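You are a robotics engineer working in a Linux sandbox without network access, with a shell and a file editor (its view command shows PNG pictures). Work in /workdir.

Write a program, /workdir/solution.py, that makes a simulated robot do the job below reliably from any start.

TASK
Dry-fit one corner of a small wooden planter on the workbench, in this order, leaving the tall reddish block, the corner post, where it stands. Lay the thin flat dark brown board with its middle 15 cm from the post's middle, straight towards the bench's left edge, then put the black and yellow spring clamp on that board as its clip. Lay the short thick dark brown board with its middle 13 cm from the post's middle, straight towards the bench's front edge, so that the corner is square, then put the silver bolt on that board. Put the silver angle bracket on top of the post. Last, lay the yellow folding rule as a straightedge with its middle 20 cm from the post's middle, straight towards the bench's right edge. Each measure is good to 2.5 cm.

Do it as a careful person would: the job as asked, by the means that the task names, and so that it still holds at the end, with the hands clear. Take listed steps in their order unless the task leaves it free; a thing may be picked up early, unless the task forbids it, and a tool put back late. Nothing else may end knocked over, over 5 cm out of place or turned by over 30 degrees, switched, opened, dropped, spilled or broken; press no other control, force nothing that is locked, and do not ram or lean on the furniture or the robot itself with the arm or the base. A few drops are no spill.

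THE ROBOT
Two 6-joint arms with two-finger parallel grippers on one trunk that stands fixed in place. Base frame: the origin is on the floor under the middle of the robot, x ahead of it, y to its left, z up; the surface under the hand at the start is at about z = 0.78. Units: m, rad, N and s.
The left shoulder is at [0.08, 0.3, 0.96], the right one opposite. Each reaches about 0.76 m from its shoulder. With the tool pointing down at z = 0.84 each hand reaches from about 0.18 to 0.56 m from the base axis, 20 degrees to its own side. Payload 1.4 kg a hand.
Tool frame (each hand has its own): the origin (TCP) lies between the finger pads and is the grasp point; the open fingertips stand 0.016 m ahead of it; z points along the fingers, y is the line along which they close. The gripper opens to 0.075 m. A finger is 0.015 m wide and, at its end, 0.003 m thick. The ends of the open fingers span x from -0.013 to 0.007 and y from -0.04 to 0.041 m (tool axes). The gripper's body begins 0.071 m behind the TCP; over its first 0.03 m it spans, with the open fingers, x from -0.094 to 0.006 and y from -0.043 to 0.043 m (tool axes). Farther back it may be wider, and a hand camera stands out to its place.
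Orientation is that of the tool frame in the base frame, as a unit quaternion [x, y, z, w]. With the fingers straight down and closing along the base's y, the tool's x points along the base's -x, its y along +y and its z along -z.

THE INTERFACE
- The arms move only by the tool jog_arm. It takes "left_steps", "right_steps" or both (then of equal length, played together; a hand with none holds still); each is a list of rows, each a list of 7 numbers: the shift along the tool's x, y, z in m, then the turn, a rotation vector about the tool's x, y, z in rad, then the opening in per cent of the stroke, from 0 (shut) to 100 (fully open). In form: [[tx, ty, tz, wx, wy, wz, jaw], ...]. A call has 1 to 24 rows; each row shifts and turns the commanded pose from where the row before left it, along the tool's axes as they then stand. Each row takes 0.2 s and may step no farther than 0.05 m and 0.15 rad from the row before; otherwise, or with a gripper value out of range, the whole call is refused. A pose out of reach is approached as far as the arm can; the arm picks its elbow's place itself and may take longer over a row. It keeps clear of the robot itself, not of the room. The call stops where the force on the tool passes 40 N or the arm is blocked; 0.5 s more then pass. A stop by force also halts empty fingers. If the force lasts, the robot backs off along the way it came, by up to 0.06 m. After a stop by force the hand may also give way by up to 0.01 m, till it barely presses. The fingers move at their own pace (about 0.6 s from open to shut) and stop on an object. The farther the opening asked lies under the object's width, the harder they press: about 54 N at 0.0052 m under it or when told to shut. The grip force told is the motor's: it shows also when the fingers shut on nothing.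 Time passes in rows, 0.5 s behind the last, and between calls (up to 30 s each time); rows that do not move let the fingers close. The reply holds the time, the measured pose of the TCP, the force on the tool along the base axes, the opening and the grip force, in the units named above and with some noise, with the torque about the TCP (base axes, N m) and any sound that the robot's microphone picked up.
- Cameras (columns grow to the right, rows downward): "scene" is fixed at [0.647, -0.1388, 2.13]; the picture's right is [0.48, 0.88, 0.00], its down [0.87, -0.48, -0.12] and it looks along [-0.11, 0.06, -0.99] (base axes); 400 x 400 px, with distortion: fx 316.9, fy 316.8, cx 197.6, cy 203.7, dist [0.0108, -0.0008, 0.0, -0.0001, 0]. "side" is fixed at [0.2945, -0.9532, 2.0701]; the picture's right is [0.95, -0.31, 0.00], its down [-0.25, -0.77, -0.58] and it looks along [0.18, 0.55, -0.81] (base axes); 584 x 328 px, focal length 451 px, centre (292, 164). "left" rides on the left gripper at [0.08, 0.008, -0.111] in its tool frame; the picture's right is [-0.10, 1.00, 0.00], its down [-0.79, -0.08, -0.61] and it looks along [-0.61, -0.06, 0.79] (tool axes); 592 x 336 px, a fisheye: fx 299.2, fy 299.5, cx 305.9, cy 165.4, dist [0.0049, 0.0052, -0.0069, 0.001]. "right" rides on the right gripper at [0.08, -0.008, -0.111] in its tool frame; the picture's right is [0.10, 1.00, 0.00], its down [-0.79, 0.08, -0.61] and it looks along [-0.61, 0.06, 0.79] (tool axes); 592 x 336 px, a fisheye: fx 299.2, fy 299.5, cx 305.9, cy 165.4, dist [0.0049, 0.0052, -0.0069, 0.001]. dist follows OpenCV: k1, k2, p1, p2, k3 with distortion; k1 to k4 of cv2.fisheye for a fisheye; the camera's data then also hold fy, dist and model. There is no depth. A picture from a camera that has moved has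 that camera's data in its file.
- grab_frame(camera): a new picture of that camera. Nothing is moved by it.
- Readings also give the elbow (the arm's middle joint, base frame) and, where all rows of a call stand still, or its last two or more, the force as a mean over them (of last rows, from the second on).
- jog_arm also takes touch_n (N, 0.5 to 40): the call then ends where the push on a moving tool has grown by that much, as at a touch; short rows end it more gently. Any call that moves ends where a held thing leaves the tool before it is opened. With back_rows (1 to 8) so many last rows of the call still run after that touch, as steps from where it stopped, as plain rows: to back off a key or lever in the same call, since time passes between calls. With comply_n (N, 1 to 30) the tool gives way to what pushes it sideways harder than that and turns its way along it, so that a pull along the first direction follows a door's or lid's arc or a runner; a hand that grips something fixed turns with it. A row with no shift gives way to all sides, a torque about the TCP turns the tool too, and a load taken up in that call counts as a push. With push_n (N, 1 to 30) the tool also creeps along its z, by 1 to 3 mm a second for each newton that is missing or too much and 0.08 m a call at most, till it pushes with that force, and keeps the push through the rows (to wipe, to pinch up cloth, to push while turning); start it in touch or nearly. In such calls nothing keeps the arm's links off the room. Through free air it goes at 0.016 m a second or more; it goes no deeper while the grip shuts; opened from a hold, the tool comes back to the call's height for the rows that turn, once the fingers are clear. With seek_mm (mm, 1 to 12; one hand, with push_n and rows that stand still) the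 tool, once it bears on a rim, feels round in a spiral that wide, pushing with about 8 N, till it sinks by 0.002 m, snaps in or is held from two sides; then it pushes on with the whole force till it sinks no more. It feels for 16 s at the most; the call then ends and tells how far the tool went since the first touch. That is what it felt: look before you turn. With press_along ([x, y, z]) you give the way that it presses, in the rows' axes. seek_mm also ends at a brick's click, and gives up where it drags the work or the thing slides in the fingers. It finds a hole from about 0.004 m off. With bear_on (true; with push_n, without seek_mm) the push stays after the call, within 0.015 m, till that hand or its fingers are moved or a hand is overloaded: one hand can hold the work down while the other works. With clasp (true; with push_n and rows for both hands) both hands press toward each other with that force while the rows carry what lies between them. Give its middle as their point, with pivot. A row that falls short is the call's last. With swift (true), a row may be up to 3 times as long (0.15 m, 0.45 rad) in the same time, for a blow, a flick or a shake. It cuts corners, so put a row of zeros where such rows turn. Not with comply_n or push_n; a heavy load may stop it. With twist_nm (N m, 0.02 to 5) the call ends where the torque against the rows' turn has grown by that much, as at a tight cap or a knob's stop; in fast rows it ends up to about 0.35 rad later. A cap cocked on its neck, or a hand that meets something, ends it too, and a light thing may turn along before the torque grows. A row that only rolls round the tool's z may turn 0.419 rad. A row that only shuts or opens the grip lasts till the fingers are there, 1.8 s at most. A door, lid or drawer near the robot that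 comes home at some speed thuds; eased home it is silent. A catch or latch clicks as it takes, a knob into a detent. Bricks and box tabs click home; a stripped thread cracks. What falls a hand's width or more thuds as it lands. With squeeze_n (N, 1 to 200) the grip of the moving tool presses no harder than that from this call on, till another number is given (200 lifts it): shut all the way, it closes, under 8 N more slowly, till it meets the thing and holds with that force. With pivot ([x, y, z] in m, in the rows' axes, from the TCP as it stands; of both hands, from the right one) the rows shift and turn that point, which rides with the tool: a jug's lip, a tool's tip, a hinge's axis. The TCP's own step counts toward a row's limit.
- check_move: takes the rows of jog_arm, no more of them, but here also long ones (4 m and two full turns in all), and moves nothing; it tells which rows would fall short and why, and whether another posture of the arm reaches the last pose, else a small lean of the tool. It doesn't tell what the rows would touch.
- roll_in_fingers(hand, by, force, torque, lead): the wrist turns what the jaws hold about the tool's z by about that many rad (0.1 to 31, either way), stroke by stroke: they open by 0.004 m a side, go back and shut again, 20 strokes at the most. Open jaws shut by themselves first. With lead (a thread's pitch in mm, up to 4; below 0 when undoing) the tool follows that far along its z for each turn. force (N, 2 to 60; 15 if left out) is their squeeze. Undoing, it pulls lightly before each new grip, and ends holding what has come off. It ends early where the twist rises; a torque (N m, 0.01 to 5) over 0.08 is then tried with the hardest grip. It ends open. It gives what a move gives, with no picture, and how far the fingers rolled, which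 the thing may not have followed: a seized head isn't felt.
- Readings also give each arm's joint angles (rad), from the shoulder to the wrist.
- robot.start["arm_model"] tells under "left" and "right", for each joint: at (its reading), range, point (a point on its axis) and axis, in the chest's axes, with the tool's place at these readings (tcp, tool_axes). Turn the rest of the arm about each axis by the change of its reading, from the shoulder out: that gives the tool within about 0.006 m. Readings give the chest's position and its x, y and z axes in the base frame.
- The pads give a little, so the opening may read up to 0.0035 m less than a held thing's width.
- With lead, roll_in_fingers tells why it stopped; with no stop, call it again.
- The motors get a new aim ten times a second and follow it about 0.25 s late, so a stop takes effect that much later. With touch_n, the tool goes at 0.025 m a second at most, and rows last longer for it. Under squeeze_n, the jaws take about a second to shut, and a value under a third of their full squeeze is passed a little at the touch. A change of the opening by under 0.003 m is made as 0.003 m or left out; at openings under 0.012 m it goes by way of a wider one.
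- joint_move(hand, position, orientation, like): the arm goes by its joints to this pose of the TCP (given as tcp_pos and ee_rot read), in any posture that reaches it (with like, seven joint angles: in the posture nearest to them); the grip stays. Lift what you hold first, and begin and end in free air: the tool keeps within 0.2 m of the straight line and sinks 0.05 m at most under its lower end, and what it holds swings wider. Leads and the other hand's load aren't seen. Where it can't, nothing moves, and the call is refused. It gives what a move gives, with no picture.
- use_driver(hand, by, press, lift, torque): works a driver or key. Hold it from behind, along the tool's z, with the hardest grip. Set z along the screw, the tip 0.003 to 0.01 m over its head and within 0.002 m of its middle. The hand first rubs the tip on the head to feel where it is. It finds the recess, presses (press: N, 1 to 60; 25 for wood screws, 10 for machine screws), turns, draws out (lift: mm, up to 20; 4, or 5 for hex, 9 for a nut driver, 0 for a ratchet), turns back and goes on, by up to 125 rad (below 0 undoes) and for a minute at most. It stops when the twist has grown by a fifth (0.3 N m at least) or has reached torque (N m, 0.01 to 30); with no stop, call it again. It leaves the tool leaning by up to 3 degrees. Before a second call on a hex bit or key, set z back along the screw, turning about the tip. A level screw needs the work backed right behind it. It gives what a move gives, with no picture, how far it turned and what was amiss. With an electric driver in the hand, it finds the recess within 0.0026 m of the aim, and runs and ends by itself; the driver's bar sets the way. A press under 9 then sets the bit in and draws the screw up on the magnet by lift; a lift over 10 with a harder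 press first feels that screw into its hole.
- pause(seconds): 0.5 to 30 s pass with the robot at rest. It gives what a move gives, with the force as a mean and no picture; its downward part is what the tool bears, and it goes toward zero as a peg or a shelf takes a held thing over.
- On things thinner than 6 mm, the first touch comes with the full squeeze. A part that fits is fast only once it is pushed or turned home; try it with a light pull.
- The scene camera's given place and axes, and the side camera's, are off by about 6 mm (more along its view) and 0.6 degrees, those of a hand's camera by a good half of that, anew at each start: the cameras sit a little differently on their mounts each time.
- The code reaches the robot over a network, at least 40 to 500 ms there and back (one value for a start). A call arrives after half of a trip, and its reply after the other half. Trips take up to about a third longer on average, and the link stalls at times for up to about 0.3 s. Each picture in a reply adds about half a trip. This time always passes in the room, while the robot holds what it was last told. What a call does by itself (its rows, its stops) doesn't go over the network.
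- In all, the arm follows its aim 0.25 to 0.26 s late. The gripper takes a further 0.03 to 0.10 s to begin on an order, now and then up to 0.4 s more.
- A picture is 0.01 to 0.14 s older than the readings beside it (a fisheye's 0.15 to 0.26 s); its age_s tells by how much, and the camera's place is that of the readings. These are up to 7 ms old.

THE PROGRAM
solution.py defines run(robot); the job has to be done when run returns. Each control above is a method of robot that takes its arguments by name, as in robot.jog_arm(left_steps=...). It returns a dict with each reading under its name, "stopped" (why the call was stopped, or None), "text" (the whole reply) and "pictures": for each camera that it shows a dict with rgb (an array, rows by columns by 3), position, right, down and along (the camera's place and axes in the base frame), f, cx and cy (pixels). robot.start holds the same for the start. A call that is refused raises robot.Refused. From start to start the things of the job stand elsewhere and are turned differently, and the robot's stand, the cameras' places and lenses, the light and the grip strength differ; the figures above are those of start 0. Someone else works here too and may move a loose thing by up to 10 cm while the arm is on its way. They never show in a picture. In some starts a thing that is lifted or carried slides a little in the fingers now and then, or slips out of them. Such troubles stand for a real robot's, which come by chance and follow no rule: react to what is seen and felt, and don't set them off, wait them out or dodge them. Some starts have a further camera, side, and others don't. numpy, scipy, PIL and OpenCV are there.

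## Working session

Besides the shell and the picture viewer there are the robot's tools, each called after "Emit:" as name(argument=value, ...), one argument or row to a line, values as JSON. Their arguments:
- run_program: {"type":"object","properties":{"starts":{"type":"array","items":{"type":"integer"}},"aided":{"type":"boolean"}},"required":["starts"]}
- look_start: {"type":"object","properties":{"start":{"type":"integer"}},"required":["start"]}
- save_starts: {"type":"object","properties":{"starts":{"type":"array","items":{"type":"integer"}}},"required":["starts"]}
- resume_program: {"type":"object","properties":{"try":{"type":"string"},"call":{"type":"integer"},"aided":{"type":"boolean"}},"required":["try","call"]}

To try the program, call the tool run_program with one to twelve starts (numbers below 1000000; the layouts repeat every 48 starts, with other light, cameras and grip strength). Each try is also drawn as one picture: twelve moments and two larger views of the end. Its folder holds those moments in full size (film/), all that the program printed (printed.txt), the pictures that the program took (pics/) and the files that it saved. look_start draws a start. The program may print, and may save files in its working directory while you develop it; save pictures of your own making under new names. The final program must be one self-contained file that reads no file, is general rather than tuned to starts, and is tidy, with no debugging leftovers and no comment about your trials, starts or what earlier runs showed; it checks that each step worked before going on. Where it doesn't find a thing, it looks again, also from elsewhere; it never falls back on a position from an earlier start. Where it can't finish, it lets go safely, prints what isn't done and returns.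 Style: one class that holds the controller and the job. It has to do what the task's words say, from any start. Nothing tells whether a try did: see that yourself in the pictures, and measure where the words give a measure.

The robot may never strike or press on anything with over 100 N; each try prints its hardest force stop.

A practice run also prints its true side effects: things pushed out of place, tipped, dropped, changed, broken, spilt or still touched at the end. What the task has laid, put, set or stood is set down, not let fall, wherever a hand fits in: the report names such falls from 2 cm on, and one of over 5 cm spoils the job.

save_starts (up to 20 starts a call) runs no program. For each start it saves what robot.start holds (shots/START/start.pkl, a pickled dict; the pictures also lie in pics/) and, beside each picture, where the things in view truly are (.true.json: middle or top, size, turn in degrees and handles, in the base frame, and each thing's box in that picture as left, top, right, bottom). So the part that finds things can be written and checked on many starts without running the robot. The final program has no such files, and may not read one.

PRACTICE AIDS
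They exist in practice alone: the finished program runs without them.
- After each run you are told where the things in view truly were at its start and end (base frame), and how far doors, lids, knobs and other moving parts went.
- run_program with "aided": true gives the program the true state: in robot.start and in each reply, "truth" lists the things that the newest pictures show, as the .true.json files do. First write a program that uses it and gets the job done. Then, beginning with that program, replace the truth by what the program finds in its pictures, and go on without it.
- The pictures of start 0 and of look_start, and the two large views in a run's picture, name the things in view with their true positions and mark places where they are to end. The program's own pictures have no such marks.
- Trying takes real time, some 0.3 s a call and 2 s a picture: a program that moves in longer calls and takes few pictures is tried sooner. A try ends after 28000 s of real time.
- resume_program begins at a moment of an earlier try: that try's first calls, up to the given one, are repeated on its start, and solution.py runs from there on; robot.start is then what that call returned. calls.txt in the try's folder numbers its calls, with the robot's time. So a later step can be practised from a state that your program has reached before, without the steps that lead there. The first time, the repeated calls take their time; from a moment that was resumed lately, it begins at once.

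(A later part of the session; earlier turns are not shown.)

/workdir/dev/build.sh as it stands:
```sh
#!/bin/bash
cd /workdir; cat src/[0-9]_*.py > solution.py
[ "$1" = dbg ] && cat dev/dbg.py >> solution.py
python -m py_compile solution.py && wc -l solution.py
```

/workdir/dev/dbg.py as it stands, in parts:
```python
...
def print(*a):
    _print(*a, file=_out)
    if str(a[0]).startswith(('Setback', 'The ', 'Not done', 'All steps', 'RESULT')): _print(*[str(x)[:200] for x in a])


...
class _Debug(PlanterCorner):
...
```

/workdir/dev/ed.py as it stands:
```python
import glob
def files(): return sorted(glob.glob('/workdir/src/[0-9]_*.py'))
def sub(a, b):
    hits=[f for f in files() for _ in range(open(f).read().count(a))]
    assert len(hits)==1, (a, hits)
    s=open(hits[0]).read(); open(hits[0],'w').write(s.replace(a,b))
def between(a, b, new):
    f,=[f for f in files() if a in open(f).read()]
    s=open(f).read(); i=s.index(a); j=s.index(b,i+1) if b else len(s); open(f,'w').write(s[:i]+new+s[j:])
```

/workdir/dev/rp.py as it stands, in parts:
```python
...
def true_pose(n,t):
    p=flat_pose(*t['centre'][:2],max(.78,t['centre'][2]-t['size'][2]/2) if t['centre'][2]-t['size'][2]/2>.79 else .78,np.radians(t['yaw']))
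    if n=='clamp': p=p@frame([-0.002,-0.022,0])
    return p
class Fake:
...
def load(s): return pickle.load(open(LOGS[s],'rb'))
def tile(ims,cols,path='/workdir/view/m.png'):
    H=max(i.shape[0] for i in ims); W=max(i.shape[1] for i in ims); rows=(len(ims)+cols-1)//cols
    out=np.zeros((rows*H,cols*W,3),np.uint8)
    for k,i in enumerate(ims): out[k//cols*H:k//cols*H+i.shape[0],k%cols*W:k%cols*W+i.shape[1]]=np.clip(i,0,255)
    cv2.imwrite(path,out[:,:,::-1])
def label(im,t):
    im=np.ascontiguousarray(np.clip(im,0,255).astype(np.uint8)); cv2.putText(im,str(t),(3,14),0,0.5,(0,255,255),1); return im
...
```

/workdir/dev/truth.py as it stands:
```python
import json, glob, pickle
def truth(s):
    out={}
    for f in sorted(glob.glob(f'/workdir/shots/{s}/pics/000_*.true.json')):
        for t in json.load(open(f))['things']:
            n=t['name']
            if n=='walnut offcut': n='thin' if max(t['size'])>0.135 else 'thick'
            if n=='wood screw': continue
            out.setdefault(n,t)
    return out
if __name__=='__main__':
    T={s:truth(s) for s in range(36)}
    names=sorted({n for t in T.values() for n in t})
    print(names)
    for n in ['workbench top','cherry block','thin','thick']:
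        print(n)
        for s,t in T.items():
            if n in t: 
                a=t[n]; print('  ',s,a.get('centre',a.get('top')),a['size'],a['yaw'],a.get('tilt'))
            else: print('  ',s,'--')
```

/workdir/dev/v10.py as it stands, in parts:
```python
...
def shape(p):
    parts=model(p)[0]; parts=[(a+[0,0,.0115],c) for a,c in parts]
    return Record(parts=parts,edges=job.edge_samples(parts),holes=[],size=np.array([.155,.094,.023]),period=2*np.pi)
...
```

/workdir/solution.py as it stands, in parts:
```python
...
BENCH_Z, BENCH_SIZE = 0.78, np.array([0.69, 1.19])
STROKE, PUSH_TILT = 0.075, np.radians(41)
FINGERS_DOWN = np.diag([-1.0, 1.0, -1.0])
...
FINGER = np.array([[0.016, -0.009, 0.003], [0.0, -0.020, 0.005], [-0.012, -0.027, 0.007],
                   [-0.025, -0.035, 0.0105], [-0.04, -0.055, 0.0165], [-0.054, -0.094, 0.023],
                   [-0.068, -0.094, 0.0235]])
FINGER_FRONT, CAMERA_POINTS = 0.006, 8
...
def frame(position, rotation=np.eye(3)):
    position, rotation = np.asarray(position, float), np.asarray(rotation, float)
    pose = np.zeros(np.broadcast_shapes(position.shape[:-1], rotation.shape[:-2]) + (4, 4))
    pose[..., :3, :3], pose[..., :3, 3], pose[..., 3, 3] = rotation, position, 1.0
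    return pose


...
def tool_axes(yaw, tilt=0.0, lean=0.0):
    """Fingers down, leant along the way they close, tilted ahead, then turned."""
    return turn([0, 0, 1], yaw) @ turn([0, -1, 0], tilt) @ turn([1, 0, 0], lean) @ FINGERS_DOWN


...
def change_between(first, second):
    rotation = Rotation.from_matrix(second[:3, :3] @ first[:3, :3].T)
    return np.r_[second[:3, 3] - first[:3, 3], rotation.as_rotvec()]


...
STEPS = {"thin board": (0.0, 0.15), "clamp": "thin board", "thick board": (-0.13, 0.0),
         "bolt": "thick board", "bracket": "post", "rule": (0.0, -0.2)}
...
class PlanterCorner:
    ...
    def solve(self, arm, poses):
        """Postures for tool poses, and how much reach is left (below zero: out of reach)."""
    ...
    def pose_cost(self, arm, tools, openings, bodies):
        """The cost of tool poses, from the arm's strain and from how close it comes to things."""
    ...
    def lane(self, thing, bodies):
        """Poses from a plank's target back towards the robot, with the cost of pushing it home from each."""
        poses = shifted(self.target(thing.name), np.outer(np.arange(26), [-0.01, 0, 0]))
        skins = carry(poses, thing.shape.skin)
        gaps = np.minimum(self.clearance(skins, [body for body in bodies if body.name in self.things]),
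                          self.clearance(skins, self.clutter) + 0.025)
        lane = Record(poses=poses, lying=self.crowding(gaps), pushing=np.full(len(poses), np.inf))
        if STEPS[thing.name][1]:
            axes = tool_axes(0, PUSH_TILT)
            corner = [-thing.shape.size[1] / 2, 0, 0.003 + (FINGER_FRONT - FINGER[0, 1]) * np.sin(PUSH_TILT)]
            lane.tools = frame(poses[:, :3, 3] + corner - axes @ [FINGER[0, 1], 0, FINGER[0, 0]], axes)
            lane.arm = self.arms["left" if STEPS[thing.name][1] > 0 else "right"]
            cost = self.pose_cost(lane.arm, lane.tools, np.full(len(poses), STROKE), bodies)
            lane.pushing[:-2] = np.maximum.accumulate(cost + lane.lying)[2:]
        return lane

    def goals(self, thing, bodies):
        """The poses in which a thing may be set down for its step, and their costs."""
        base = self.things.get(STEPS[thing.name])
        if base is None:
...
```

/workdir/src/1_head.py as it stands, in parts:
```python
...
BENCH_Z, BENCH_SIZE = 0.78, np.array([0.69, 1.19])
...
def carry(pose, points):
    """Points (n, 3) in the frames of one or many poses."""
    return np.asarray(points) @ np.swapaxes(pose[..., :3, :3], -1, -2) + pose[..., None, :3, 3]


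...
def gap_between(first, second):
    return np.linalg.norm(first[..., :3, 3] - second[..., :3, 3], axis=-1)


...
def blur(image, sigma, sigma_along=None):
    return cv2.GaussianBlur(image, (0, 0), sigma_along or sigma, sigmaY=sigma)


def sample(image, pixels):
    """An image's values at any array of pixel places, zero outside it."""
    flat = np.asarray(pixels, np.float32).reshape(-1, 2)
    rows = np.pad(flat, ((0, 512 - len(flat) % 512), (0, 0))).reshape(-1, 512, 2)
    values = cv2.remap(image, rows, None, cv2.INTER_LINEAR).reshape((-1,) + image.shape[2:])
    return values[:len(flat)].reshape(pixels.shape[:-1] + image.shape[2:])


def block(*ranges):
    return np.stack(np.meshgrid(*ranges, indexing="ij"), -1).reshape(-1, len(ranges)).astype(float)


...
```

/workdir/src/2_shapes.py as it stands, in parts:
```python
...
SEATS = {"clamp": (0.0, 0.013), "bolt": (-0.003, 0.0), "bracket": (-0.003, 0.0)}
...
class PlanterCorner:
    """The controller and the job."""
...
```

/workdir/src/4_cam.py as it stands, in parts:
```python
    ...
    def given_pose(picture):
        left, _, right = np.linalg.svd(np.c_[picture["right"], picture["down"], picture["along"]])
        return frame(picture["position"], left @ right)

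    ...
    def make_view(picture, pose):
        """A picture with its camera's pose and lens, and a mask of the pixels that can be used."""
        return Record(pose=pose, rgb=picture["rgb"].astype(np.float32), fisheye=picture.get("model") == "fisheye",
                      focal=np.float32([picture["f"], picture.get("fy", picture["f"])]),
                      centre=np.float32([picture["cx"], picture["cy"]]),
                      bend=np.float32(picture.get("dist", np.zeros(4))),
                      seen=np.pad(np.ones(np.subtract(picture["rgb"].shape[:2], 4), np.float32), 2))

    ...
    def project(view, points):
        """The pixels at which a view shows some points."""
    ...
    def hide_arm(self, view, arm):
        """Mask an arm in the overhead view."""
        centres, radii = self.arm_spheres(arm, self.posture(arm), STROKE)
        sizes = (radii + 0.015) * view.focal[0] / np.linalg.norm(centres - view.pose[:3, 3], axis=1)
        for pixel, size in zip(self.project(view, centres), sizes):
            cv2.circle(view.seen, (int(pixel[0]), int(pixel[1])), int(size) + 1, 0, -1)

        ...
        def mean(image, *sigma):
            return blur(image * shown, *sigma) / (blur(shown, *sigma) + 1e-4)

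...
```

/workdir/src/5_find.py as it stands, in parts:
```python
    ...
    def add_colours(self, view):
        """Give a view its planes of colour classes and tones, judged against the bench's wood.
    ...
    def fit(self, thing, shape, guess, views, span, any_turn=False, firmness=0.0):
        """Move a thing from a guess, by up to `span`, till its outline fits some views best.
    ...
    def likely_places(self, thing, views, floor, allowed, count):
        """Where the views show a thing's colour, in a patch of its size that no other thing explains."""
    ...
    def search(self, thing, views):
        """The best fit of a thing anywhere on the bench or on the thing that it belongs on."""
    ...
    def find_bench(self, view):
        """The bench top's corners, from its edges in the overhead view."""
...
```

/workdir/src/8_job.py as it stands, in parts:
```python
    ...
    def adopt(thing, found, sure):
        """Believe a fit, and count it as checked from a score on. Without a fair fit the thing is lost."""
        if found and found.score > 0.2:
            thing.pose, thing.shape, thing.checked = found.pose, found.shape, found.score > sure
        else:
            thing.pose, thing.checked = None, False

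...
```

```bash
cd /workdir; cp /tmp/src_wide/* src/; PYTHONPATH=dev python - <<'E'
from ed import *
sub('''STROKE, PUSH_TILT = 0.075, np.radians(41)''','''STROKE, PUSH_TILTS = 0.075, np.radians([41, 47])''')
between('''            axes = tool_axes(0, PUSH_TILT)''','''            cost = self.pose_cost(lane.arm''','''            lane.arm = self.arms["left" if STEPS[thing.name][1] > 0 else "right"]
            for tilt in PUSH_TILTS:
                axes = tool_axes(0, tilt)
                corner = [-thing.shape.size[1] / 2, 0, 0.003 + (FINGER_FRONT - FINGER[0, 1]) * np.sin(tilt)]
                lane.tools = frame(poses[:, :3, 3] + corner - axes @ [FINGER[0, 1], 0, FINGER[0, 0]], axes)
                if self.solve(lane.arm, lane.tools[0])[1] > 0.012:
                    break
''')
E
cd dev; OMP_NUM_THREADS=1 python p7.py 1117 | cut -c1-200; cd ..; dev/build.sh dbg; cat >> solution.py <<'E'


PUSH_TILTS = np.radians([47])
_init = _Debug.__init__
def _forced(s, robot):
    _init(s, robot)
    for n in ('bolt', 'bracket'):
        g = s.things[n].shape.grasps
        slant = np.array([np.linalg.norm(change_between(a, b)[3:]) for a, b in zip(g.poses, g.holds)])
        g.costs += 9.0 * (slant < 0.85)
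_Debug.__init__ = _forced
E
```

```text
1117 ok thickR w50 t12 c4 ASIDE | thickL w50 t30 c1 | boltR w10 s17 t42 c14 | brackL w40 t54 c4 | ruleR w17 t12 l8 c10
1745 solution.py
```

Emit:
run_program(
  starts=[81,102,110],
  aided=true,
)

```text
start 81: the program ran to its end; ended at 508 s after 265 calls; force stops 0; side effects: none; picture: runs/019_start81/film.png
truly, at the start (base frame, m): walnut offcut middle [0.483, 0.091, 0.79], turned -90.0 degrees; workbench top top [0.71, 0.11, 0.78], turned -90.0 degrees; spring clamp middle [0.565, 0.367, 0.792], turned -19.0 degrees; walnut offcut middle [0.415, -0.078, 0.8], turned 0.0 degrees; bolt middle [0.655, -0.344, 0.789], turned 5.0 degrees; angle bracket middle [0.57, -0.023, 0.81], turned 85.0 degrees; cherry block middle [0.677, 0.104, 0.845], turned -90.0 degrees; folding rule middle [0.585, -0.34, 0.797], turned -90.0 degrees; left bench drawer middle [0.575, 0.372, 0.645], slid to 0.0 (shut 0.0, open 0.36); wood screw middle [0.706, 0.383, 0.809], turned -48.0 degrees; right bench drawer middle [0.575, -0.153, 0.645], slid to 0.0 (shut 0.0, open 0.36); peg holder middle [0.7, 0.451, 0.826], turned -85.0 degrees; wood screw middle [0.694, 0.519, 0.809], turned -85.0 degrees; pencil middle [0.801, -0.43, 0.784], turned -90.0 degrees
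truly, at the end (base frame, m): walnut offcut middle [0.678, 0.254, 0.79], turned -91.0 degrees; workbench top top [0.71, 0.11, 0.78], turned -90.0 degrees; spring clamp middle [0.679, 0.261, 0.812], turned 0.0 degrees; walnut offcut middle [0.546, 0.108, 0.8], turned 180.0 degrees; bolt middle [0.526, 0.105, 0.829], turned 8.0 degrees; angle bracket middle [0.675, 0.11, 0.94], turned 62.0 degrees; cherry block middle [0.677, 0.104, 0.845], turned -90.0 degrees; folding rule middle [0.674, -0.095, 0.797], turned 90.0 degrees
truly, parts that move: left bench drawer slides from 0 (shut) to 360 (open) mm: 0 at the start, 0 to 0 on the way, 0 at the end; right bench drawer slides from 0 (shut) to 360 (open) mm: 0 at the start, 0 to 0 on the way, 0 at the end; clamp pad slides from -18 (shut) to 120 (open) mm: -0 at the start, -0 to -0 on the way, -0 at the end; clamp screw turns from 0 (shut) to 360 (open) degrees: -0 at the start, -0 to -0 on the way, -0 at the end
All steps are done and measured.
RESULT post 0 | thin  1,0,-1d,h20 clamp 1,7,z22 thick -1,4,0d,h40 bolt -20,-3,z29 brack -2,6,z95 rule -3,1,0d,h34

start 102: the program ran to its end; ended at 393 s after 189 calls; force stops 0; side effects: none; picture: runs/019_start102/film.png
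truly, at the start (base frame, m): walnut offcut middle [0.377, 0.073, 0.79], turned -90.0 degrees; workbench top top [0.71, 0.11, 0.78], turned -90.0 degrees; spring clamp middle [0.512, 0.268, 0.792], turned 126.0 degrees; walnut offcut middle [0.523, -0.159, 0.8], turned 0.0 degrees; bolt middle [0.708, -0.145, 0.789], turned 9.0 degrees; angle bracket middle [0.693, -0.229, 0.81], turned 88.0 degrees; cherry block middle [0.572, -0.035, 0.845], turned -90.0 degrees; folding rule middle [0.582, -0.354, 0.797], turned -90.0 degrees; left bench drawer middle [0.575, 0.372, 0.645], slid to 0.0 (shut 0.0, open 0.36); right bench drawer middle [0.575, -0.153, 0.645], slid to 0.0 (shut 0.0, open 0.36); wood screw middle [0.743, 0.352, 0.809], turned -48.0 degrees; peg holder middle [0.737, 0.42, 0.826], turned -85.0 degrees; wood screw middle [0.731, 0.488, 0.809], turned -85.0 degrees; pencil middle [0.801, -0.43, 0.784], turned -90.0 degrees
truly, at the end (base frame, m): walnut offcut middle [0.568, 0.118, 0.79], turned -89.0 degrees; workbench top top [0.71, 0.11, 0.78], turned -90.0 degrees; spring clamp middle [0.569, 0.104, 0.812], turned -178.0 degrees; walnut offcut middle [0.439, -0.036, 0.8], turned 0.0 degrees; bolt middle [0.431, -0.04, 0.829], turned 0.0 degrees; angle bracket middle [0.57, -0.032, 0.94], turned 112.0 degrees; cherry block middle [0.572, -0.035, 0.845], turned -90.0 degrees; folding rule middle [0.566, -0.23, 0.797], turned 91.0 degrees
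truly, parts that move: left bench drawer slides from 0 (shut) to 360 (open) mm: 0 at the start, 0 to 0 on the way, 0 at the end; right bench drawer slides from 0 (shut) to 360 (open) mm: 0 at the start, 0 to 0 on the way, 0 at the end; clamp pad slides from -18 (shut) to 120 (open) mm: -0 at the start, -0 to -0 on the way, -0 at the end; clamp screw turns from 0 (shut) to 360 (open) degrees: -0 at the start, -0 to -0 on the way, -0 at the end
All steps are done and measured.
RESULT post 0 | thin  -4,3,1d,h20 clamp 1,-14,z22 thick -3,-1,0d,h40 bolt -8,-4,z29 brack -2,3,z95 rule -6,5,1d,h34

start 110: the program ran to its end; ended at 515 s after 269 calls; force stops 0; side effects: none; picture: runs/019_start110/film.png
truly, at the start (base frame, m): walnut offcut middle [0.383, 0.128, 0.79], turned -90.0 degrees; workbench top top [0.71, 0.06, 0.78], turned -90.0 degrees; spring clamp middle [0.576, 0.036, 0.792], turned 176.0 degrees; walnut offcut middle [0.444, -0.152, 0.8], turned 0.0 degrees; bolt middle [0.571, -0.468, 0.789], turned -52.0 degrees; angle bracket middle [0.673, -0.313, 0.81], turned 162.0 degrees; cherry block middle [0.658, -0.095, 0.845], turned -90.0 degrees; folding rule middle [0.427, -0.318, 0.797], turned -90.0 degrees; left bench drawer middle [0.575, 0.322, 0.645], slid to 0.0 (shut 0.0, open 0.36); right bench drawer middle [0.575, -0.203, 0.645], slid to 0.0 (shut 0.0, open 0.36); wood screw middle [0.694, 0.371, 0.809], turned -85.0 degrees; peg holder middle [0.7, 0.303, 0.826], turned -85.0 degrees; wood screw middle [0.706, 0.235, 0.809], turned -48.0 degrees; wood screw middle [0.729, 0.519, 0.809], turned -47.0 degrees
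truly, at the end (base frame, m): walnut offcut middle [0.654, 0.053, 0.79], turned -91.0 degrees; workbench top top [0.71, 0.06, 0.78], turned -90.0 degrees; spring clamp middle [0.654, 0.039, 0.812], turned -179.0 degrees; walnut offcut middle [0.531, -0.095, 0.8], turned 1.0 degrees; bolt middle [0.536, -0.094, 0.829], turned 0.0 degrees; angle bracket middle [0.663, -0.09, 0.94], turned 110.0 degrees; cherry block middle [0.658, -0.095, 0.845], turned -90.0 degrees; folding rule middle [0.661, -0.295, 0.797], turned 90.0 degrees
truly, parts that move: left bench drawer slides from 0 (shut) to 360 (open) mm: 0 at the start, 0 to 0 on the way, 0 at the end; right bench drawer slides from 0 (shut) to 360 (open) mm: 0 at the start, 0 to 0 on the way, 0 at the end; clamp screw turns from 0 (shut) to 360 (open) degrees: -0 at the start, -0 to -0 on the way, -0 at the end; clamp pad slides from -18 (shut) to 120 (open) mm: -0 at the start, -0 to -0 on the way, -0 at the end
Setback (stop at call 91)
Setback: stopped in row 6 (left hand): the held thing left the tool; the commanded pose is now the measured one
Setback: the rule doesn't slide
All steps are done and measured.
RESULT post 0 | thin  -4,-2,-1d,h20 clamp 0,-14,z22 thick 3,0,1d,h40 bolt 5,1,z29 brack 5,5,z95 rule 3,0,0d,h34
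```

```bash
cd /workdir; grep -h -E 'PICK (bolt|bracket)' runs/019_*/log.txt | cut -c1-110; grep -B12 -A16 "doesn't slide" runs/019_start110/log.txt | grep -v -E 'track|rival' | cut -c1-150; grep -B9 PUSHED runs/019_start81/log.txt | cut -c1-110 | tail -22
```

```text
[118 257s] PICK bolt right w10 open44 tilt48 slant0 cost14.2 at [ 0.707 -0.156  0.796] entry [-0.021  0.     0
[141 302s] PICK bracket right w3 open37 tilt48 slant0 cost13.3 at [ 0.694 -0.27   0.821] entry [-0.041  0.004 
[151 314s] PICK bolt right w10 open62 tilt24 slant52 cost9.7 at [ 0.576 -0.46   0.798] entry [0.    0.    0.03
[178 357s] PICK bracket right w3 open55 tilt54 slant52 cost12.2 at [ 0.71  -0.318  0.821] entry [-0.042 -0.016
[172 343s] PICK bolt right w10 open44 tilt48 slant0 cost13.2 at [ 0.667 -0.334  0.796] entry [0.    0.    0.03
[198 391s] PICK bracket left w3 open37 tilt54 slant0 cost13.7 at [ 0.565 -0.046  0.821] entry [0.    0.    0.0
[230 450s]       glide [ 0.2 -2.3 -0.2] F [-7.  1.  2.] w16.5
[231 451s]       fingers 51 -> 50.5 N 0.0 F [-6.  1.  1.]
[232 452s]       glide [ 5.7 -1.5 -1.2] F [-2.  0. -2.] w50.5
[235 456s]    adopt rule 0.72/1.00 (-0 1 -1d)
[235 456s] survey thin *(2 -6 2d) post*(13 4 2d) thick*(1 -2 -0d) rule*(-0 1 -1d) clamp*(3 -4 0d) brack*(-5 -4 -2d) bolt*(-1 -1 -1d)
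[238 463s]    look right reg [-0.3 -3.9  1.4] h85
[239 464s]       glide [ 0.5 -0.5 -1.2] F [ 6. -1. -3.] w74.5
[240 467s]       feel  [ 2.7  1.9 -3.9] F [ 0. -1.  2.] w74.5
[241 468s]       feel  [ 0.8 -4.1 -4.8] F [ 4.  2. -1.] w74.5
[242 470s]       feel  [ 0.9 -2.2  2.4] F [ 2. -1. -2.] w74.5
[243 471s]       feel  [ 0.2 -1.5 -3.8] F [-0.  0.  3.] w74.5
[244 473s]       feel  [-26.8  -0.6  -4.5] F [-20.  -3.  18.] w74.0
Setback: the rule doesn't slide
[246 476s]       glide [ 3.2  1.6 -2.1] F [ 2. -0. -1.] w74.5
[249 480s]    adopt rule 0.72/1.00 (-1 1 -1d)
[249 480s] survey thin *(2 -6 2d) post*(13 4 2d) thick*(1 -2 -0d) rule*(-1 1 -1d) clamp*(3 -4 0d) brack*(-5 -4 -2d) bolt*(-1 -1 -1d)
[252 486s]    look right reg [ 1.1 -0.9  0.2] h83
[253 488s]       glide [ 1.1  1.2 -2.1] F [ 2. -1. -1.] w74.5
[254 490s]       feel  [ 3.6 -5.  -2.9] F [1. 2. 3.] w74.5
[255 492s]       feel  [ 0.2 -2.8 -4.7] F [ 6.  0. -2.] w74.5
[256 493s]       feel  [0.1 1.9 0.9] F [-4. -0. -2.] w74.5
[257 495s]       feel  [ 2.  -6.5 -4.7] F [-6.  0.  0.] w74.5
[258 497s]       feel  [ 0.6 -1.1 -4.4] F [-2. -1.  0.] w74.5
[259 499s]       feel  [ 1.  -2.  -4.3] F [-5.  0.  1.] w74.5
[260 501s]       feel  [ 1.5  1.2 -2.8] F [-5. -0.  1.] w74.5
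[261 503s]       feel  [ 3.4 -6.1 -1.6] F [-10.  -1.   2.] w74.5
[262 504s]       feel  [ 3.1 -3.  -1.9] F [ 3.  0. -1.] w74.5
[263 506s]       feel  [ 0.5 -2.3 -0.3] F [ 8. -0. -3.] w74.5
[264 507s]       glide [2.3 1.6 0.9] F [ 8. -0. -2.] w74.5
[94 208s]       feel  [-2.3 -1.9 -1.4] F [-2.  0.  2.] w74.5
[95 208s]       feel  [ 1.  -0.3 -0.4] F [-2. -1.  1.] w74.5
[96 210s]       feel  [-1.   0.3 -0.3] F [-2. -0.  2.] w74.5
[97 213s]       feel  [-1.   0.  -0.9] F [-4. -0.  2.] w74.5
[98 215s]       feel  [-1.5  0.5 -0.8] F [-5.  1.  2.] w74.5
[99 217s]       feel  [-1.2  0.4 -1. ] F [-1. -1.  0.] w74.5
[100 219s]       feel  [-0.7  1.5 -0.5] F [-8.  1.  2.] w74.5
[101 220s]       glide [ 0.9 -0.2  1.5] F [ 5. -0. -2.] w74.5
[102 222s]       glide [-0.2 -1.4  0.6] F [ 5. -1. -2.] w74.5
[102 222s] PUSHED thin board
--
[253 486s]       feel  [ 1.   1.2 -0.7] F [-4. -2.  1.] w75.0
[254 488s]       feel  [-0.6  0.5 -0.3] F [-4. -3.  2.] w75.0
[255 489s]       feel  [-0.1 -1.6 -0.1] F [-4. -2.  1.] w75.0
[256 491s]       feel  [ 0.3  0.2 -1.2] F [-6. -3.  2.] w75.0
[257 493s]       feel  [-0.1  0.1  1. ] F [-6. -2.  1.] w75.0
[258 496s]       feel  [-0.3  0.4  0.1] F [-9. -3.  1.] w75.0
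[259 498s]       feel  [-0.1  0.6  1.6] F [-7. -2.  0.] w75.0
[260 499s]       glide [ 2.2 -1.  -0.1] F [ 7.  2. -2.] w75.0
[261 501s]       glide [-1.9 -0.   0.3] F [ 3.  0. -2.] w75.0
[261 501s] PUSHED rule
```

Emit:
save_starts(
  starts=[144,145,147,148,149,151,152,153,154,155,157,160,161,162,166,168,169,171,174,179],
)

```text
shots/144: start.pkl, pics/000_scene.true.json, pics/000_right.true.json, pics/000_left.true.json, pics/000_side.true.json
shots/145: start.pkl, pics/000_scene.true.json, pics/000_right.true.json, pics/000_left.true.json, pics/000_side.true.json
shots/147: start.pkl, pics/000_scene.true.json, pics/000_right.true.json, pics/000_left.true.json, pics/000_side.true.json
shots/148: start.pkl, pics/000_scene.true.json, pics/000_right.true.json, pics/000_left.true.json, pics/000_side.true.json
shots/149: start.pkl, pics/000_scene.true.json, pics/000_right.true.json, pics/000_left.true.json, pics/000_side.true.json
shots/151: start.pkl, pics/000_scene.true.json, pics/000_right.true.json, pics/000_left.true.json, pics/000_side.true.json
shots/152: start.pkl, pics/000_scene.true.json, pics/000_right.true.json, pics/000_left.true.json, pics/000_side.true.json
shots/153: start.pkl, pics/000_scene.true.json, pics/000_right.true.json, pics/000_left.true.json, pics/000_side.true.json
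shots/154: start.pkl, pics/000_scene.true.json, pics/000_right.true.json, pics/000_left.true.json, pics/000_side.true.json
shots/155: start.pkl, pics/000_scene.true.json, pics/000_right.true.json, pics/000_left.true.json, pics/000_side.true.json
shots/157: start.pkl, pics/000_scene.true.json, pics/000_right.true.json, pics/000_left.true.json, pics/000_side.true.json
shots/160: start.pkl, pics/000_scene.true.json, pics/000_right.true.json, pics/000_left.true.json, pics/000_side.true.json
shots/161: start.pkl, pics/000_scene.true.json, pics/000_right.true.json, pics/000_left.true.json, pics/000_side.true.json
shots/162: start.pkl, pics/000_scene.true.json, pics/000_right.true.json, pics/000_left.true.json, pics/000_side.true.json
shots/166: start.pkl, pics/000_scene.true.json, pics/000_right.true.json, pics/000_left.true.json, pics/000_side.true.json
shots/168: start.pkl, pics/000_scene.true.json, pics/000_right.true.json, pics/000_left.true.json, pics/000_side.true.json
shots/169: start.pkl, pics/000_scene.true.json, pics/000_right.true.json, pics/000_left.true.json, pics/000_side.true.json
shots/171: start.pkl, pics/000_scene.true.json, pics/000_right.true.json, pics/000_left.true.json, pics/000_side.true.json
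shots/174: start.pkl, pics/000_scene.true.json, pics/000_right.true.json, pics/000_left.true.json, pics/000_side.true.json
shots/179: start.pkl, pics/000_scene.true.json, pics/000_right.true.json, pics/000_left.true.json, pics/000_side.true.json
```

Emit:
save_starts(
  starts=[192,194,195,197,198,200,201,204,207,208,209,210,212,213,214,216,219,222,224,227],
)

```text
shots/192: start.pkl, pics/000_scene.true.json, pics/000_right.true.json, pics/000_left.true.json, pics/000_side.true.json
shots/194: start.pkl, pics/000_scene.true.json, pics/000_right.true.json, pics/000_left.true.json, pics/000_side.true.json
shots/195: start.pkl, pics/000_scene.true.json, pics/000_right.true.json, pics/000_left.true.json, pics/000_side.true.json
shots/197: start.pkl, pics/000_scene.true.json, pics/000_right.true.json, pics/000_left.true.json, pics/000_side.true.json
shots/198: start.pkl, pics/000_scene.true.json, pics/000_right.true.json, pics/000_left.true.json, pics/000_side.true.json
shots/200: start.pkl, pics/000_scene.true.json, pics/000_right.true.json, pics/000_left.true.json, pics/000_side.true.json
shots/201: start.pkl, pics/000_scene.true.json, pics/000_right.true.json, pics/000_left.true.json, pics/000_side.true.json
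shots/204: start.pkl, pics/000_scene.true.json, pics/000_right.true.json, pics/000_left.true.json, pics/000_side.true.json
shots/207: start.pkl, pics/000_scene.true.json, pics/000_right.true.json, pics/000_left.true.json, pics/000_side.true.json
shots/208: start.pkl, pics/000_scene.true.json, pics/000_right.true.json, pics/000_left.true.json, pics/000_side.true.json
shots/209: start.pkl, pics/000_scene.true.json, pics/000_right.true.json, pics/000_left.true.json, pics/000_side.true.json
shots/210: start.pkl, pics/000_scene.true.json, pics/000_right.true.json, pics/000_left.true.json, pics/000_side.true.json
shots/212: start.pkl, pics/000_scene.true.json, pics/000_right.true.json, pics/000_left.true.json, pics/000_side.true.json
shots/213: start.pkl, pics/000_scene.true.json, pics/000_right.true.json, pics/000_left.true.json, pics/000_side.true.json
shots/214: start.pkl, pics/000_scene.true.json, pics/000_right.true.json, pics/000_left.true.json, pics/000_side.true.json
shots/216: start.pkl, pics/000_scene.true.json, pics/000_right.true.json, pics/000_left.true.json, pics/000_side.true.json
shots/219: start.pkl, pics/000_scene.true.json, pics/000_right.true.json, pics/000_left.true.json, pics/000_side.true.json
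shots/222: start.pkl, pics/000_scene.true.json, pics/000_right.true.json, pics/000_left.true.json, pics/000_side.true.json
shots/224: start.pkl, pics/000_scene.true.json, pics/000_right.true.json, pics/000_left.true.json, pics/000_side.true.json
shots/227: start.pkl, pics/000_scene.true.json, pics/000_right.true.json, pics/000_left.true.json, pics/000_side.true.json
```

```bash
cd /workdir; dev/build.sh dbg; cd dev; cat > s1.py <<'E'
# first-picture perception on saved starts
from rp import *
import json,copy
from truth import truth
K={'post':'cherry block','thin board':'thin','thick board':'thick','rule':'folding rule','clamp':'spring clamp','bracket':'angle bracket','bolt':'bolt'}
job=None; ims=[]
for s in map(int,sys.argv[1:]):
    st=pickle.load(open(f'/workdir/shots/{s}/start.pkl','rb'))
    if job is None: job=PlanterCorner(Fake(st))
    job.robot.start=job.reply=st; job.clutter=[]
    for t in job.things.values(): t.pose=None; t.checked=False
    v=job.make_view(st['pictures']['scene'],job.given_pose(st['pictures']['scene']))
    for a in job.arms.values(): job.hide_arm(v,a)
    job.find_bench(v); job.add_colours(v); T=truth(s); line='%d'%s
    if 'workbench top' in T:
        e=(job.bench[0]+job.bench[1])/2-T['workbench top']['top'][:2]
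        if np.abs(e).max()>.03: line+=' BENCH %s'%e.round(3)
    for n,t in job.things.items():
        f=job.search(t,[v]); job.adopt(t,f,.5)
        if K[n] not in T: continue
        tp=true_pose(n,T[K[n]]); vis=sample(v.seen,job.project(v,carry(tp,t.shape.skin))).mean()
        bad=f is None or gap_between(f.pose,tp)>.035
        if vis>.7 and (bad or f.score<(.5 if n not in SEATS else .25)): line+=' %s%s %.2f'%('WRONG ' if bad else '',n,f.score if f else 0)
    if ' ' in line: print(line,flush=True)
    spots=job.cells[::3,::3]; c=job.project(v,np.array([.55,0,.78])); x,y=np.int32(c)
    ims.append(label(np.pad(v.rgb,((100,100),(100,100),(0,0)))[y+100-70:y+100+70,x+100-100:x+100+100],s))
tile(ims,5,'/workdir/view/s%s.png'%sys.argv[1])
E
export OMP_NUM_THREADS=1; (python s1.py 144 145 147 148 149 151 152 153 154 155 157 160 161 162 166 168 169 171 174 179 > /tmp/pa.txt 2>&1 &); python s1.py 192 194 195 197 198 200 201 204 207 208 209 210 212 213 214 216 219 222 224 227; sleep 12; cat /tmp/pa.txt; python -c "
import cv2,numpy as np
cv2.imwrite('/workdir/view/m.png',np.hstack([cv2.imread('/workdir/view/s144.png'),cv2.imread('/workdir/view/s192.png')]))"
```

```text
1745 solution.py
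192 WRONG thin board 0.33 WRONG post 0.49 WRONG bracket 0.23
194 WRONG bracket 0.46 WRONG bolt 0.45
195 WRONG bracket 0.61
197 WRONG bracket 0.52
198 WRONG bolt 0.35
200 WRONG thick board 0.73 WRONG bracket 0.54 WRONG bolt 0.34
204 WRONG bracket 0.52
207 WRONG post 0.53 WRONG bracket 0.54 WRONG bolt 0.46
208 WRONG bracket 0.55 WRONG bolt 0.42
209 WRONG rule 0.32 WRONG bracket 0.59
210 WRONG bolt 0.56
212 WRONG bolt 0.32
213 BENCH [-0.042 -0.004] WRONG bracket 0.60 WRONG bolt 0.27
214 WRONG bracket 0.45
216 WRONG bolt 0.34
219 WRONG clamp 0.26 WRONG bracket 0.61 WRONG bolt 0.33
222 WRONG bracket 0.53
227 WRONG bracket 0.44
145 WRONG bolt 0.42
147 WRONG bracket 0.57 WRONG bolt 0.45
148 BENCH [-0.008 -0.194] WRONG thick board 0.41 rule 0.45
149 post 0.49 WRONG bracket 0.64
151 WRONG bolt 0.44
152 BENCH [-0.004 -0.156] WRONG clamp 0.17
153 WRONG bracket 0.51 WRONG bolt 0.47
154 WRONG clamp 0.21 WRONG bracket 0.53 WRONG bolt 0.26
155 WRONG bracket 0.39
157 WRONG thick board 0.52
160 WRONG bracket 0.66
161 post 0.48
162 WRONG bolt 0.52
166 WRONG bracket 0.72 WRONG bolt 0.56
168 WRONG bracket 0.48 WRONG bolt 0.35
169 WRONG bracket 0.53 WRONG bolt 0.42
171 WRONG bracket 0.50
174 WRONG bracket 0.45
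179 WRONG bracket 0.58 WRONG bolt 0.33
```

View /workdir/view/m.png

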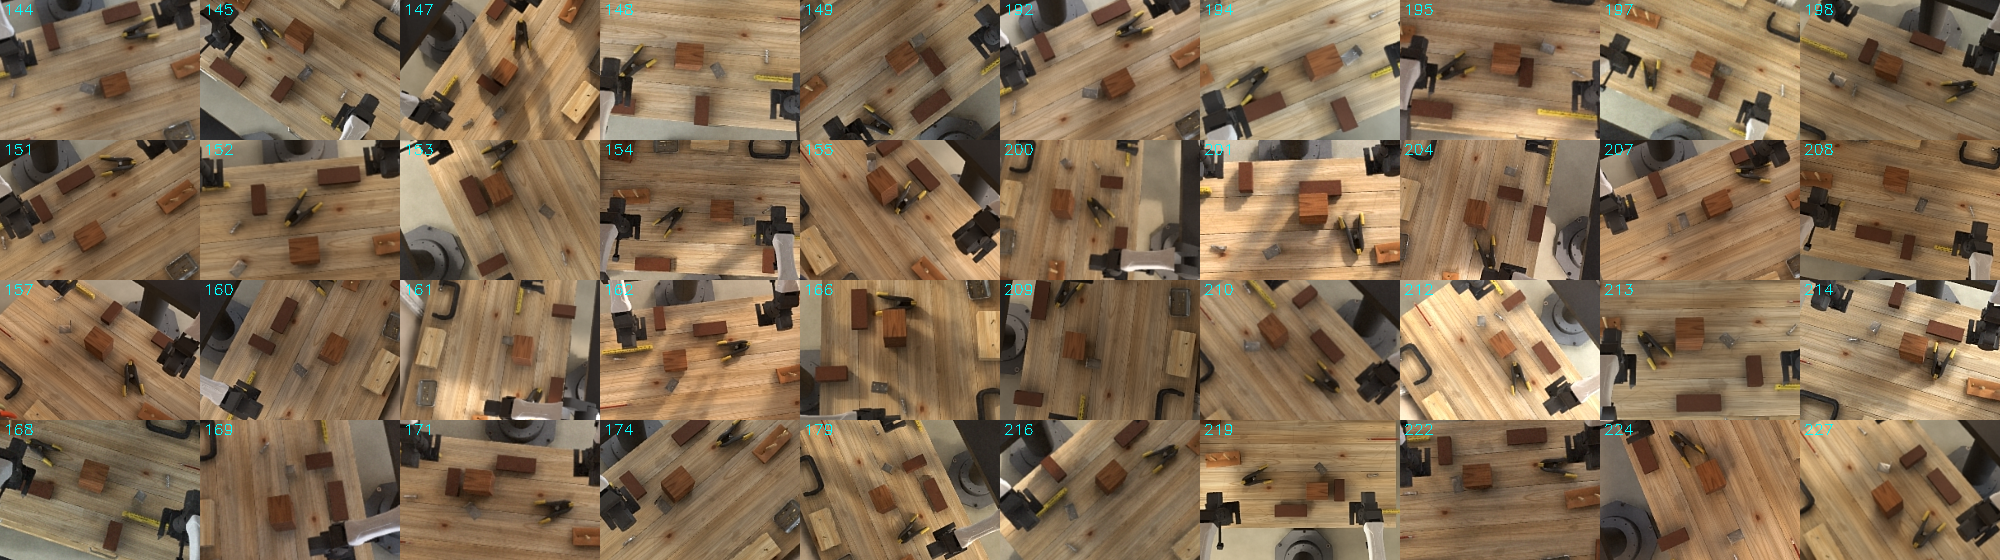

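```bash
cd /workdir/dev; cat > s2.py <<'E'
from rp import *
from truth import truth
K={'post':'cherry block','thin board':'thin','thick board':'thick','rule':'folding rule','clamp':'spring clamp','bracket':'angle bracket','bolt':'bolt'}
ims=[]
for s in map(int,sys.argv[1:]):
    st=pickle.load(open(f'/workdir/shots/{s}/start.pkl','rb')); job=PlanterCorner(Fake(st))
    v=job.make_view(st['pictures']['scene'],job.given_pose(st['pictures']['scene']))
    for a in job.arms.values(): job.hide_arm(v,a)
    job.find_bench(v); job.add_colours(v); T=truth(s); line='%d'%s
    im=np.ascontiguousarray(cv2.resize(v.rgb*(.6+.4*v.seen[...,None]),None,fx=1.25,fy=1.25).astype(np.uint8))
    cv2.polylines(im,[np.int32(1.25*job.project(v,block(*np.transpose(job.bench),(.78,))[[0,1,3,2]]))],True,(0,255,0))
    for n,t in job.things.items():
        f=job.search(t,[v]); job.adopt(t,f,.5)
        if K[n] not in T or f is None: line+=' %s -'%n[:5]; continue
        tp=true_pose(n,T[K[n]]); d=(f.pose-tp)[:3,3]*1e3; line+=' %s(%.0f %.0f)'%(n[:5],*d[:2])
        if np.linalg.norm(d)>35:
            cv2.circle(im,tuple(np.int32(1.25*job.project(v,f.pose[:3,3])).tolist()),8,(255,0,0)); cv2.circle(im,tuple(np.int32(1.25*job.project(v,tp[:3,3])).tolist()),8,(0,0,255))
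    print(line); ims.append(label(im,s))
tile(ims,3)
E
OMP_NUM_THREADS=1 python s2.py 195 192 200 148 152 213
```

```text
195 thin (10 -1) post(7 1) thick(8 1) rule(9 1) clamp(7 1) brack(-67 -204) bolt(52 613)
192 thin (264 -139) post(20 319) thick(-7 0) rule(-12 3) clamp(-5 -2) brack(-162 562) bolt(-11 3)
200 thin (58 -308) post(15 2) thick(-54 291) rule(37 2) clamp(12 -1) brack(-197 492) bolt(179 23)
148 thin (-23 -327) post(-8 9) thick(-12 312) rule(-1 10) clamp(-12 11) brack(-8 10) bolt(-2 13)
152 thin (1 -2) post(2 1) thick(1 -1) rule(72 379) clamp(-170 5) brack(1 0) bolt(0 0)
213 thin (-3 -5) post(-2 -1) thick(1 -4) rule(0 88) clamp(-4 -1) brack(10 -307) bolt(-334 -38)
```

View /workdir/view/m.png

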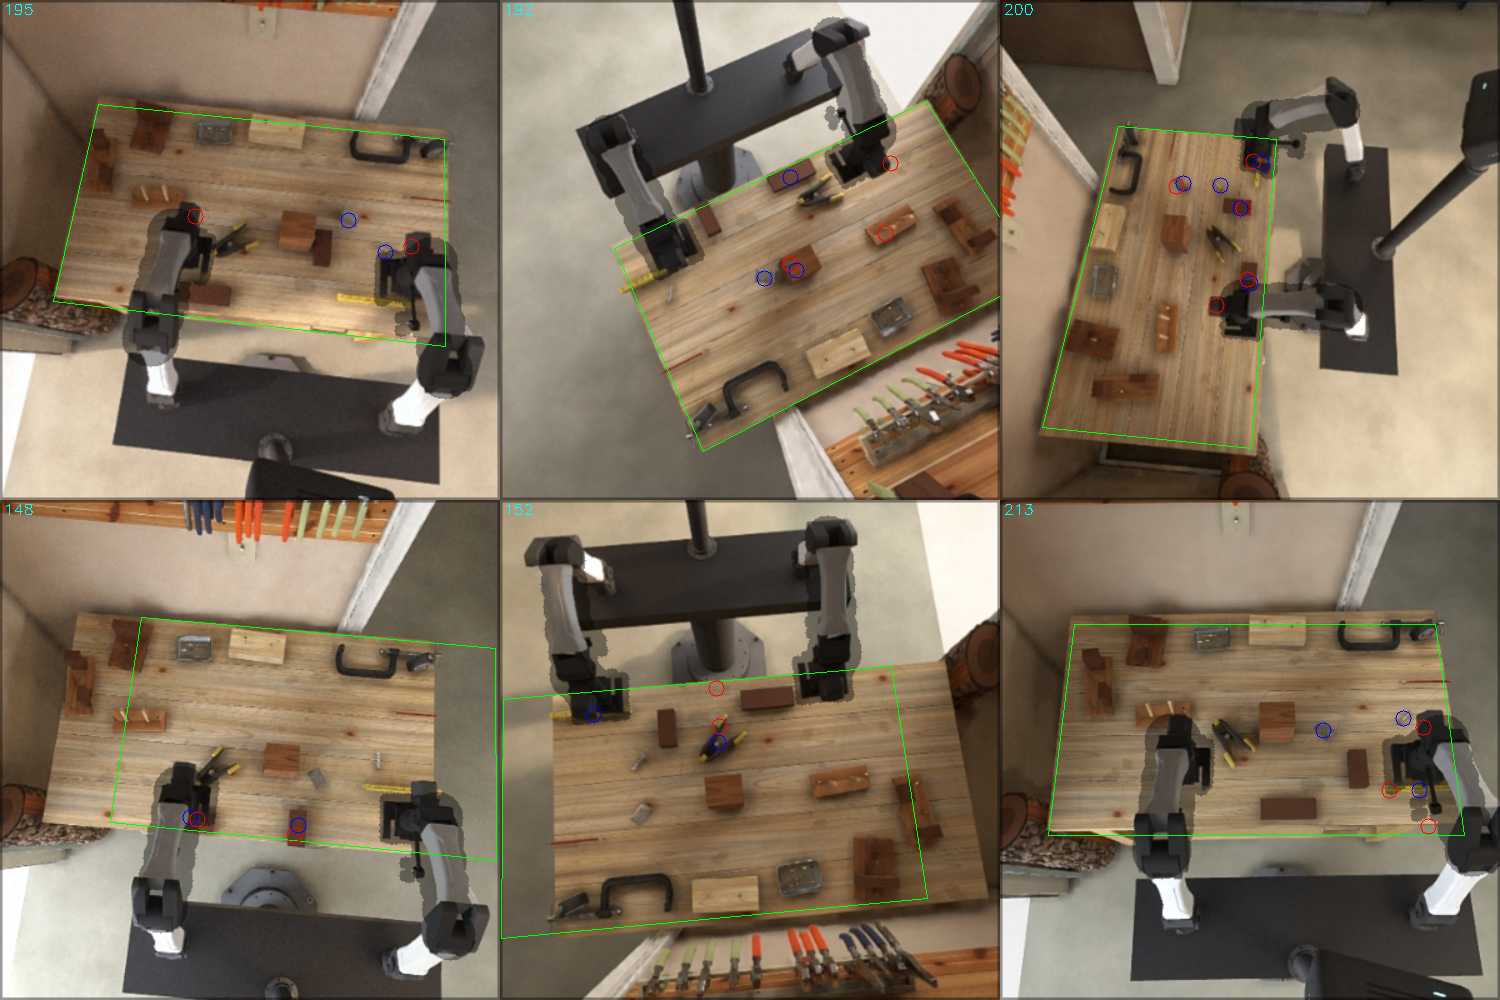

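```bash
cd /workdir; cd dev; cat > s3.py <<'E'
from rp import *
from truth import truth
import os
job=None; E={}
def variant(self,view,edges,wa,wb,gap=.005):
    tones = blur(np.log(view.rgb + 8), 0.7)
    middles = block(np.arange(0.54, 0.79, 0.004), np.arange(-0.1, 0.25, 0.004), (BENCH_Z,))
    score = 0
    for outward in np.array(edges):
        line = (outward / 2 + np.outer(np.linspace(-0.48, 0.48, 60), outward[::-1])) * BENCH_SIZE
        inner, outer = (self.project(view, middles[:, None] + np.c_[line + way * outward, np.zeros(60)]) for way in (-gap, gap))
        step = sample(tones, inner) - sample(tones, outer)
        score = score + ((wa*np.tanh(step @ [1, 0, -1] / 0.2) + wb*np.tanh(np.abs(step).mean(-1) / 0.3)) * sample(view.seen, inner) * sample(view.seen, outer)).mean(1)
    return middles[score.argmax(), :2]
S=sorted(int(s) for s in os.listdir('/workdir/shots') if s.isdigit())
A=[(-1,0),(0,-1),(1,0),(0,1)]
for s in S:
    st=pickle.load(open(f'/workdir/shots/{s}/start.pkl','rb')); T=truth(s)
    if 'workbench top' not in T:
        T=next((t for t in (truth(k) for k in S if k%48==s%48) if 'workbench top' in t),None)
        if T is None: continue
    if job is None: job=PlanterCorner(Fake(st))
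    job.robot.start=job.reply=st
    v=job.make_view(st['pictures']['scene'],job.given_pose(st['pictures']['scene']))
    for a in job.arms.values(): job.hide_arm(v,a)
    for k,a in {'2w':(A[:2],1,0),'4w':(A,1,0),'4e':(A,0,1),'4we':(A,1,1),'4we7':(A,1,1,.007)}.items(): E.setdefault(k,[]).append((s,*(variant(job,v,*a)-T['workbench top']['top'][:2])*1e3))
for k,e in E.items():
    e=np.array(e); m=np.median(e[:,1:],0); print(k,len(e),'median',m.round(0),'sd',e[:,1:].std(0).round(0),[tuple(map(int,r)) for r in e if np.abs(r[1:]-m).max()>24])
E
OMP_NUM_THREADS=1 python s3.py
cat > s4.py <<'E'
from rp import *
from truth import truth
ims=[]
for s in map(int,sys.argv[1:]):
    st=pickle.load(open(f'/workdir/shots/{s}/start.pkl','rb')); job=PlanterCorner(Fake(st))
    v=job.make_view(st['pictures']['scene'],job.given_pose(st['pictures']['scene']))
    for a in job.arms.values(): job.hide_arm(v,a)
    job.find_bench(v); job.add_colours(v); T=truth(s); t=job.things['thin board']; tp=true_pose('thin board',T['thin'])
    f=job.fit(t,t.shape,tp,[v],.024,True); print(s,'fit at truth %.2f'%f.score,'cands',[(p[:2,3]-tp[:2,3]).round(2).tolist() for p in job.likely_places(t,[v],.78,job.in_work_area,4)])
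    wood=np.median(sample(v.tones,job.project(v,job.cells[100:300:8,100:500:8])).reshape(-1,3),0)
    r,g,b=sample(v.tones,job.project(v,carry(f.pose,[(0,0,.02)])))[0]-wood; print('  warm %.2f green %.2f cold %.2f'%(r-g,g,b-(r+g)/2),sample(v.planes,job.project(v,carry(f.pose,[(0,0,.02)]))).round(2))
E
OMP_NUM_THREADS=1 python s4.py 192 144 0
```

```text
2w 74 median [-14. -12.] sd [14. 11.] [(8, -49, -1), (20, -39, -11), (30, 42, -21), (31, 12, 6), (155, 18, -15), (169, -3, -37), (213, -51, -13)]
4w 74 median [12. -8.] sd [25. 16.] [(7, -15, -7), (8, -13, -1), (12, -29, -13), (13, -15, 2), (17, 90, -19), (18, 40, -17), (19, -17, 2), (144, -23, -5), (148, -13, 8), (155, 18, 52), (157, 104, -13), (161, -21, 12), (162, 44, -13), (168, -27, 4), (179, 4, 26), (192, -15, -5), (200, 30, 66), (204, -1, 22), (214, 114, -9), (227, -15, 22)]
4e 74 median [ 8. 10.] sd [17. 13.] [(2, -15, 12), (3, 32, 2), (8, -25, 22), (11, 38, -15), (12, -17, -5), (15, 16, -13), (17, -25, -7), (27, 10, 38), (28, 40, 0), (30, 38, -9), (31, 48, 10), (155, 70, 8), (161, -17, 0), (162, 52, 10), (171, 6, 34), (174, 2, 38), (198, 46, 6), (212, 16, 40)]
4we 74 median [11. -5.] sd [20. 16.] [(11, -13, 40), (12, -33, -9), (13, -19, 2), (14, 38, -11), (17, -21, -15), (18, 40, -13), (19, -25, 2), (25, 44, -17), (144, -23, -1), (152, 38, -9), (155, 14, 52), (161, -21, 12), (162, 48, -9), (168, -23, 4), (192, -15, -5), (198, 50, -21), (200, 26, 66), (201, 38, -27), (204, -9, 22), (209, -21, -11)]
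4we7 74 median [13. -6.] sd [19. 15.] [(0, -15, -1), (11, -13, -19), (12, -29, -9), (13, -15, 2), (14, 38, -11), (17, -21, -15), (18, 40, -13), (24, -11, -3), (25, 40, -17), (144, -23, -1), (155, 14, 52), (157, -11, -13), (161, -21, 16), (162, 48, -9), (168, -27, 4), (192, -15, -5), (198, 50, -21), (200, 26, 66), (201, 38, -31), (227, -19, 22)]
192 fit at truth 0.58 cands [[0.28, -0.12], [0.01, -0.32], [0.28, -0.07], [0.28, -0.17]]
  warm 0.20 green -0.58 cold 0.00 [[ 0.51  0.    0.    0.   -0.2 ]]
144 fit at truth 0.66 cands [[-0.02, -0.01], [0.27, -0.12], [-0.0, -0.32], [-0.01, 0.04]]
  warm 0.22 green -0.70 cold -0.07 [[ 0.93  0.05  0.    0.   -0.2 ]]
0 fit at truth 0.67 cands [[0.29, -0.11], [0.0, -0.31], [-0.01, -0.01], [-0.01, 0.04]]
  warm 0.22 green -0.66 cold -0.05 [[ 0.81  0.04  0.    0.   -0.2 ]]
```

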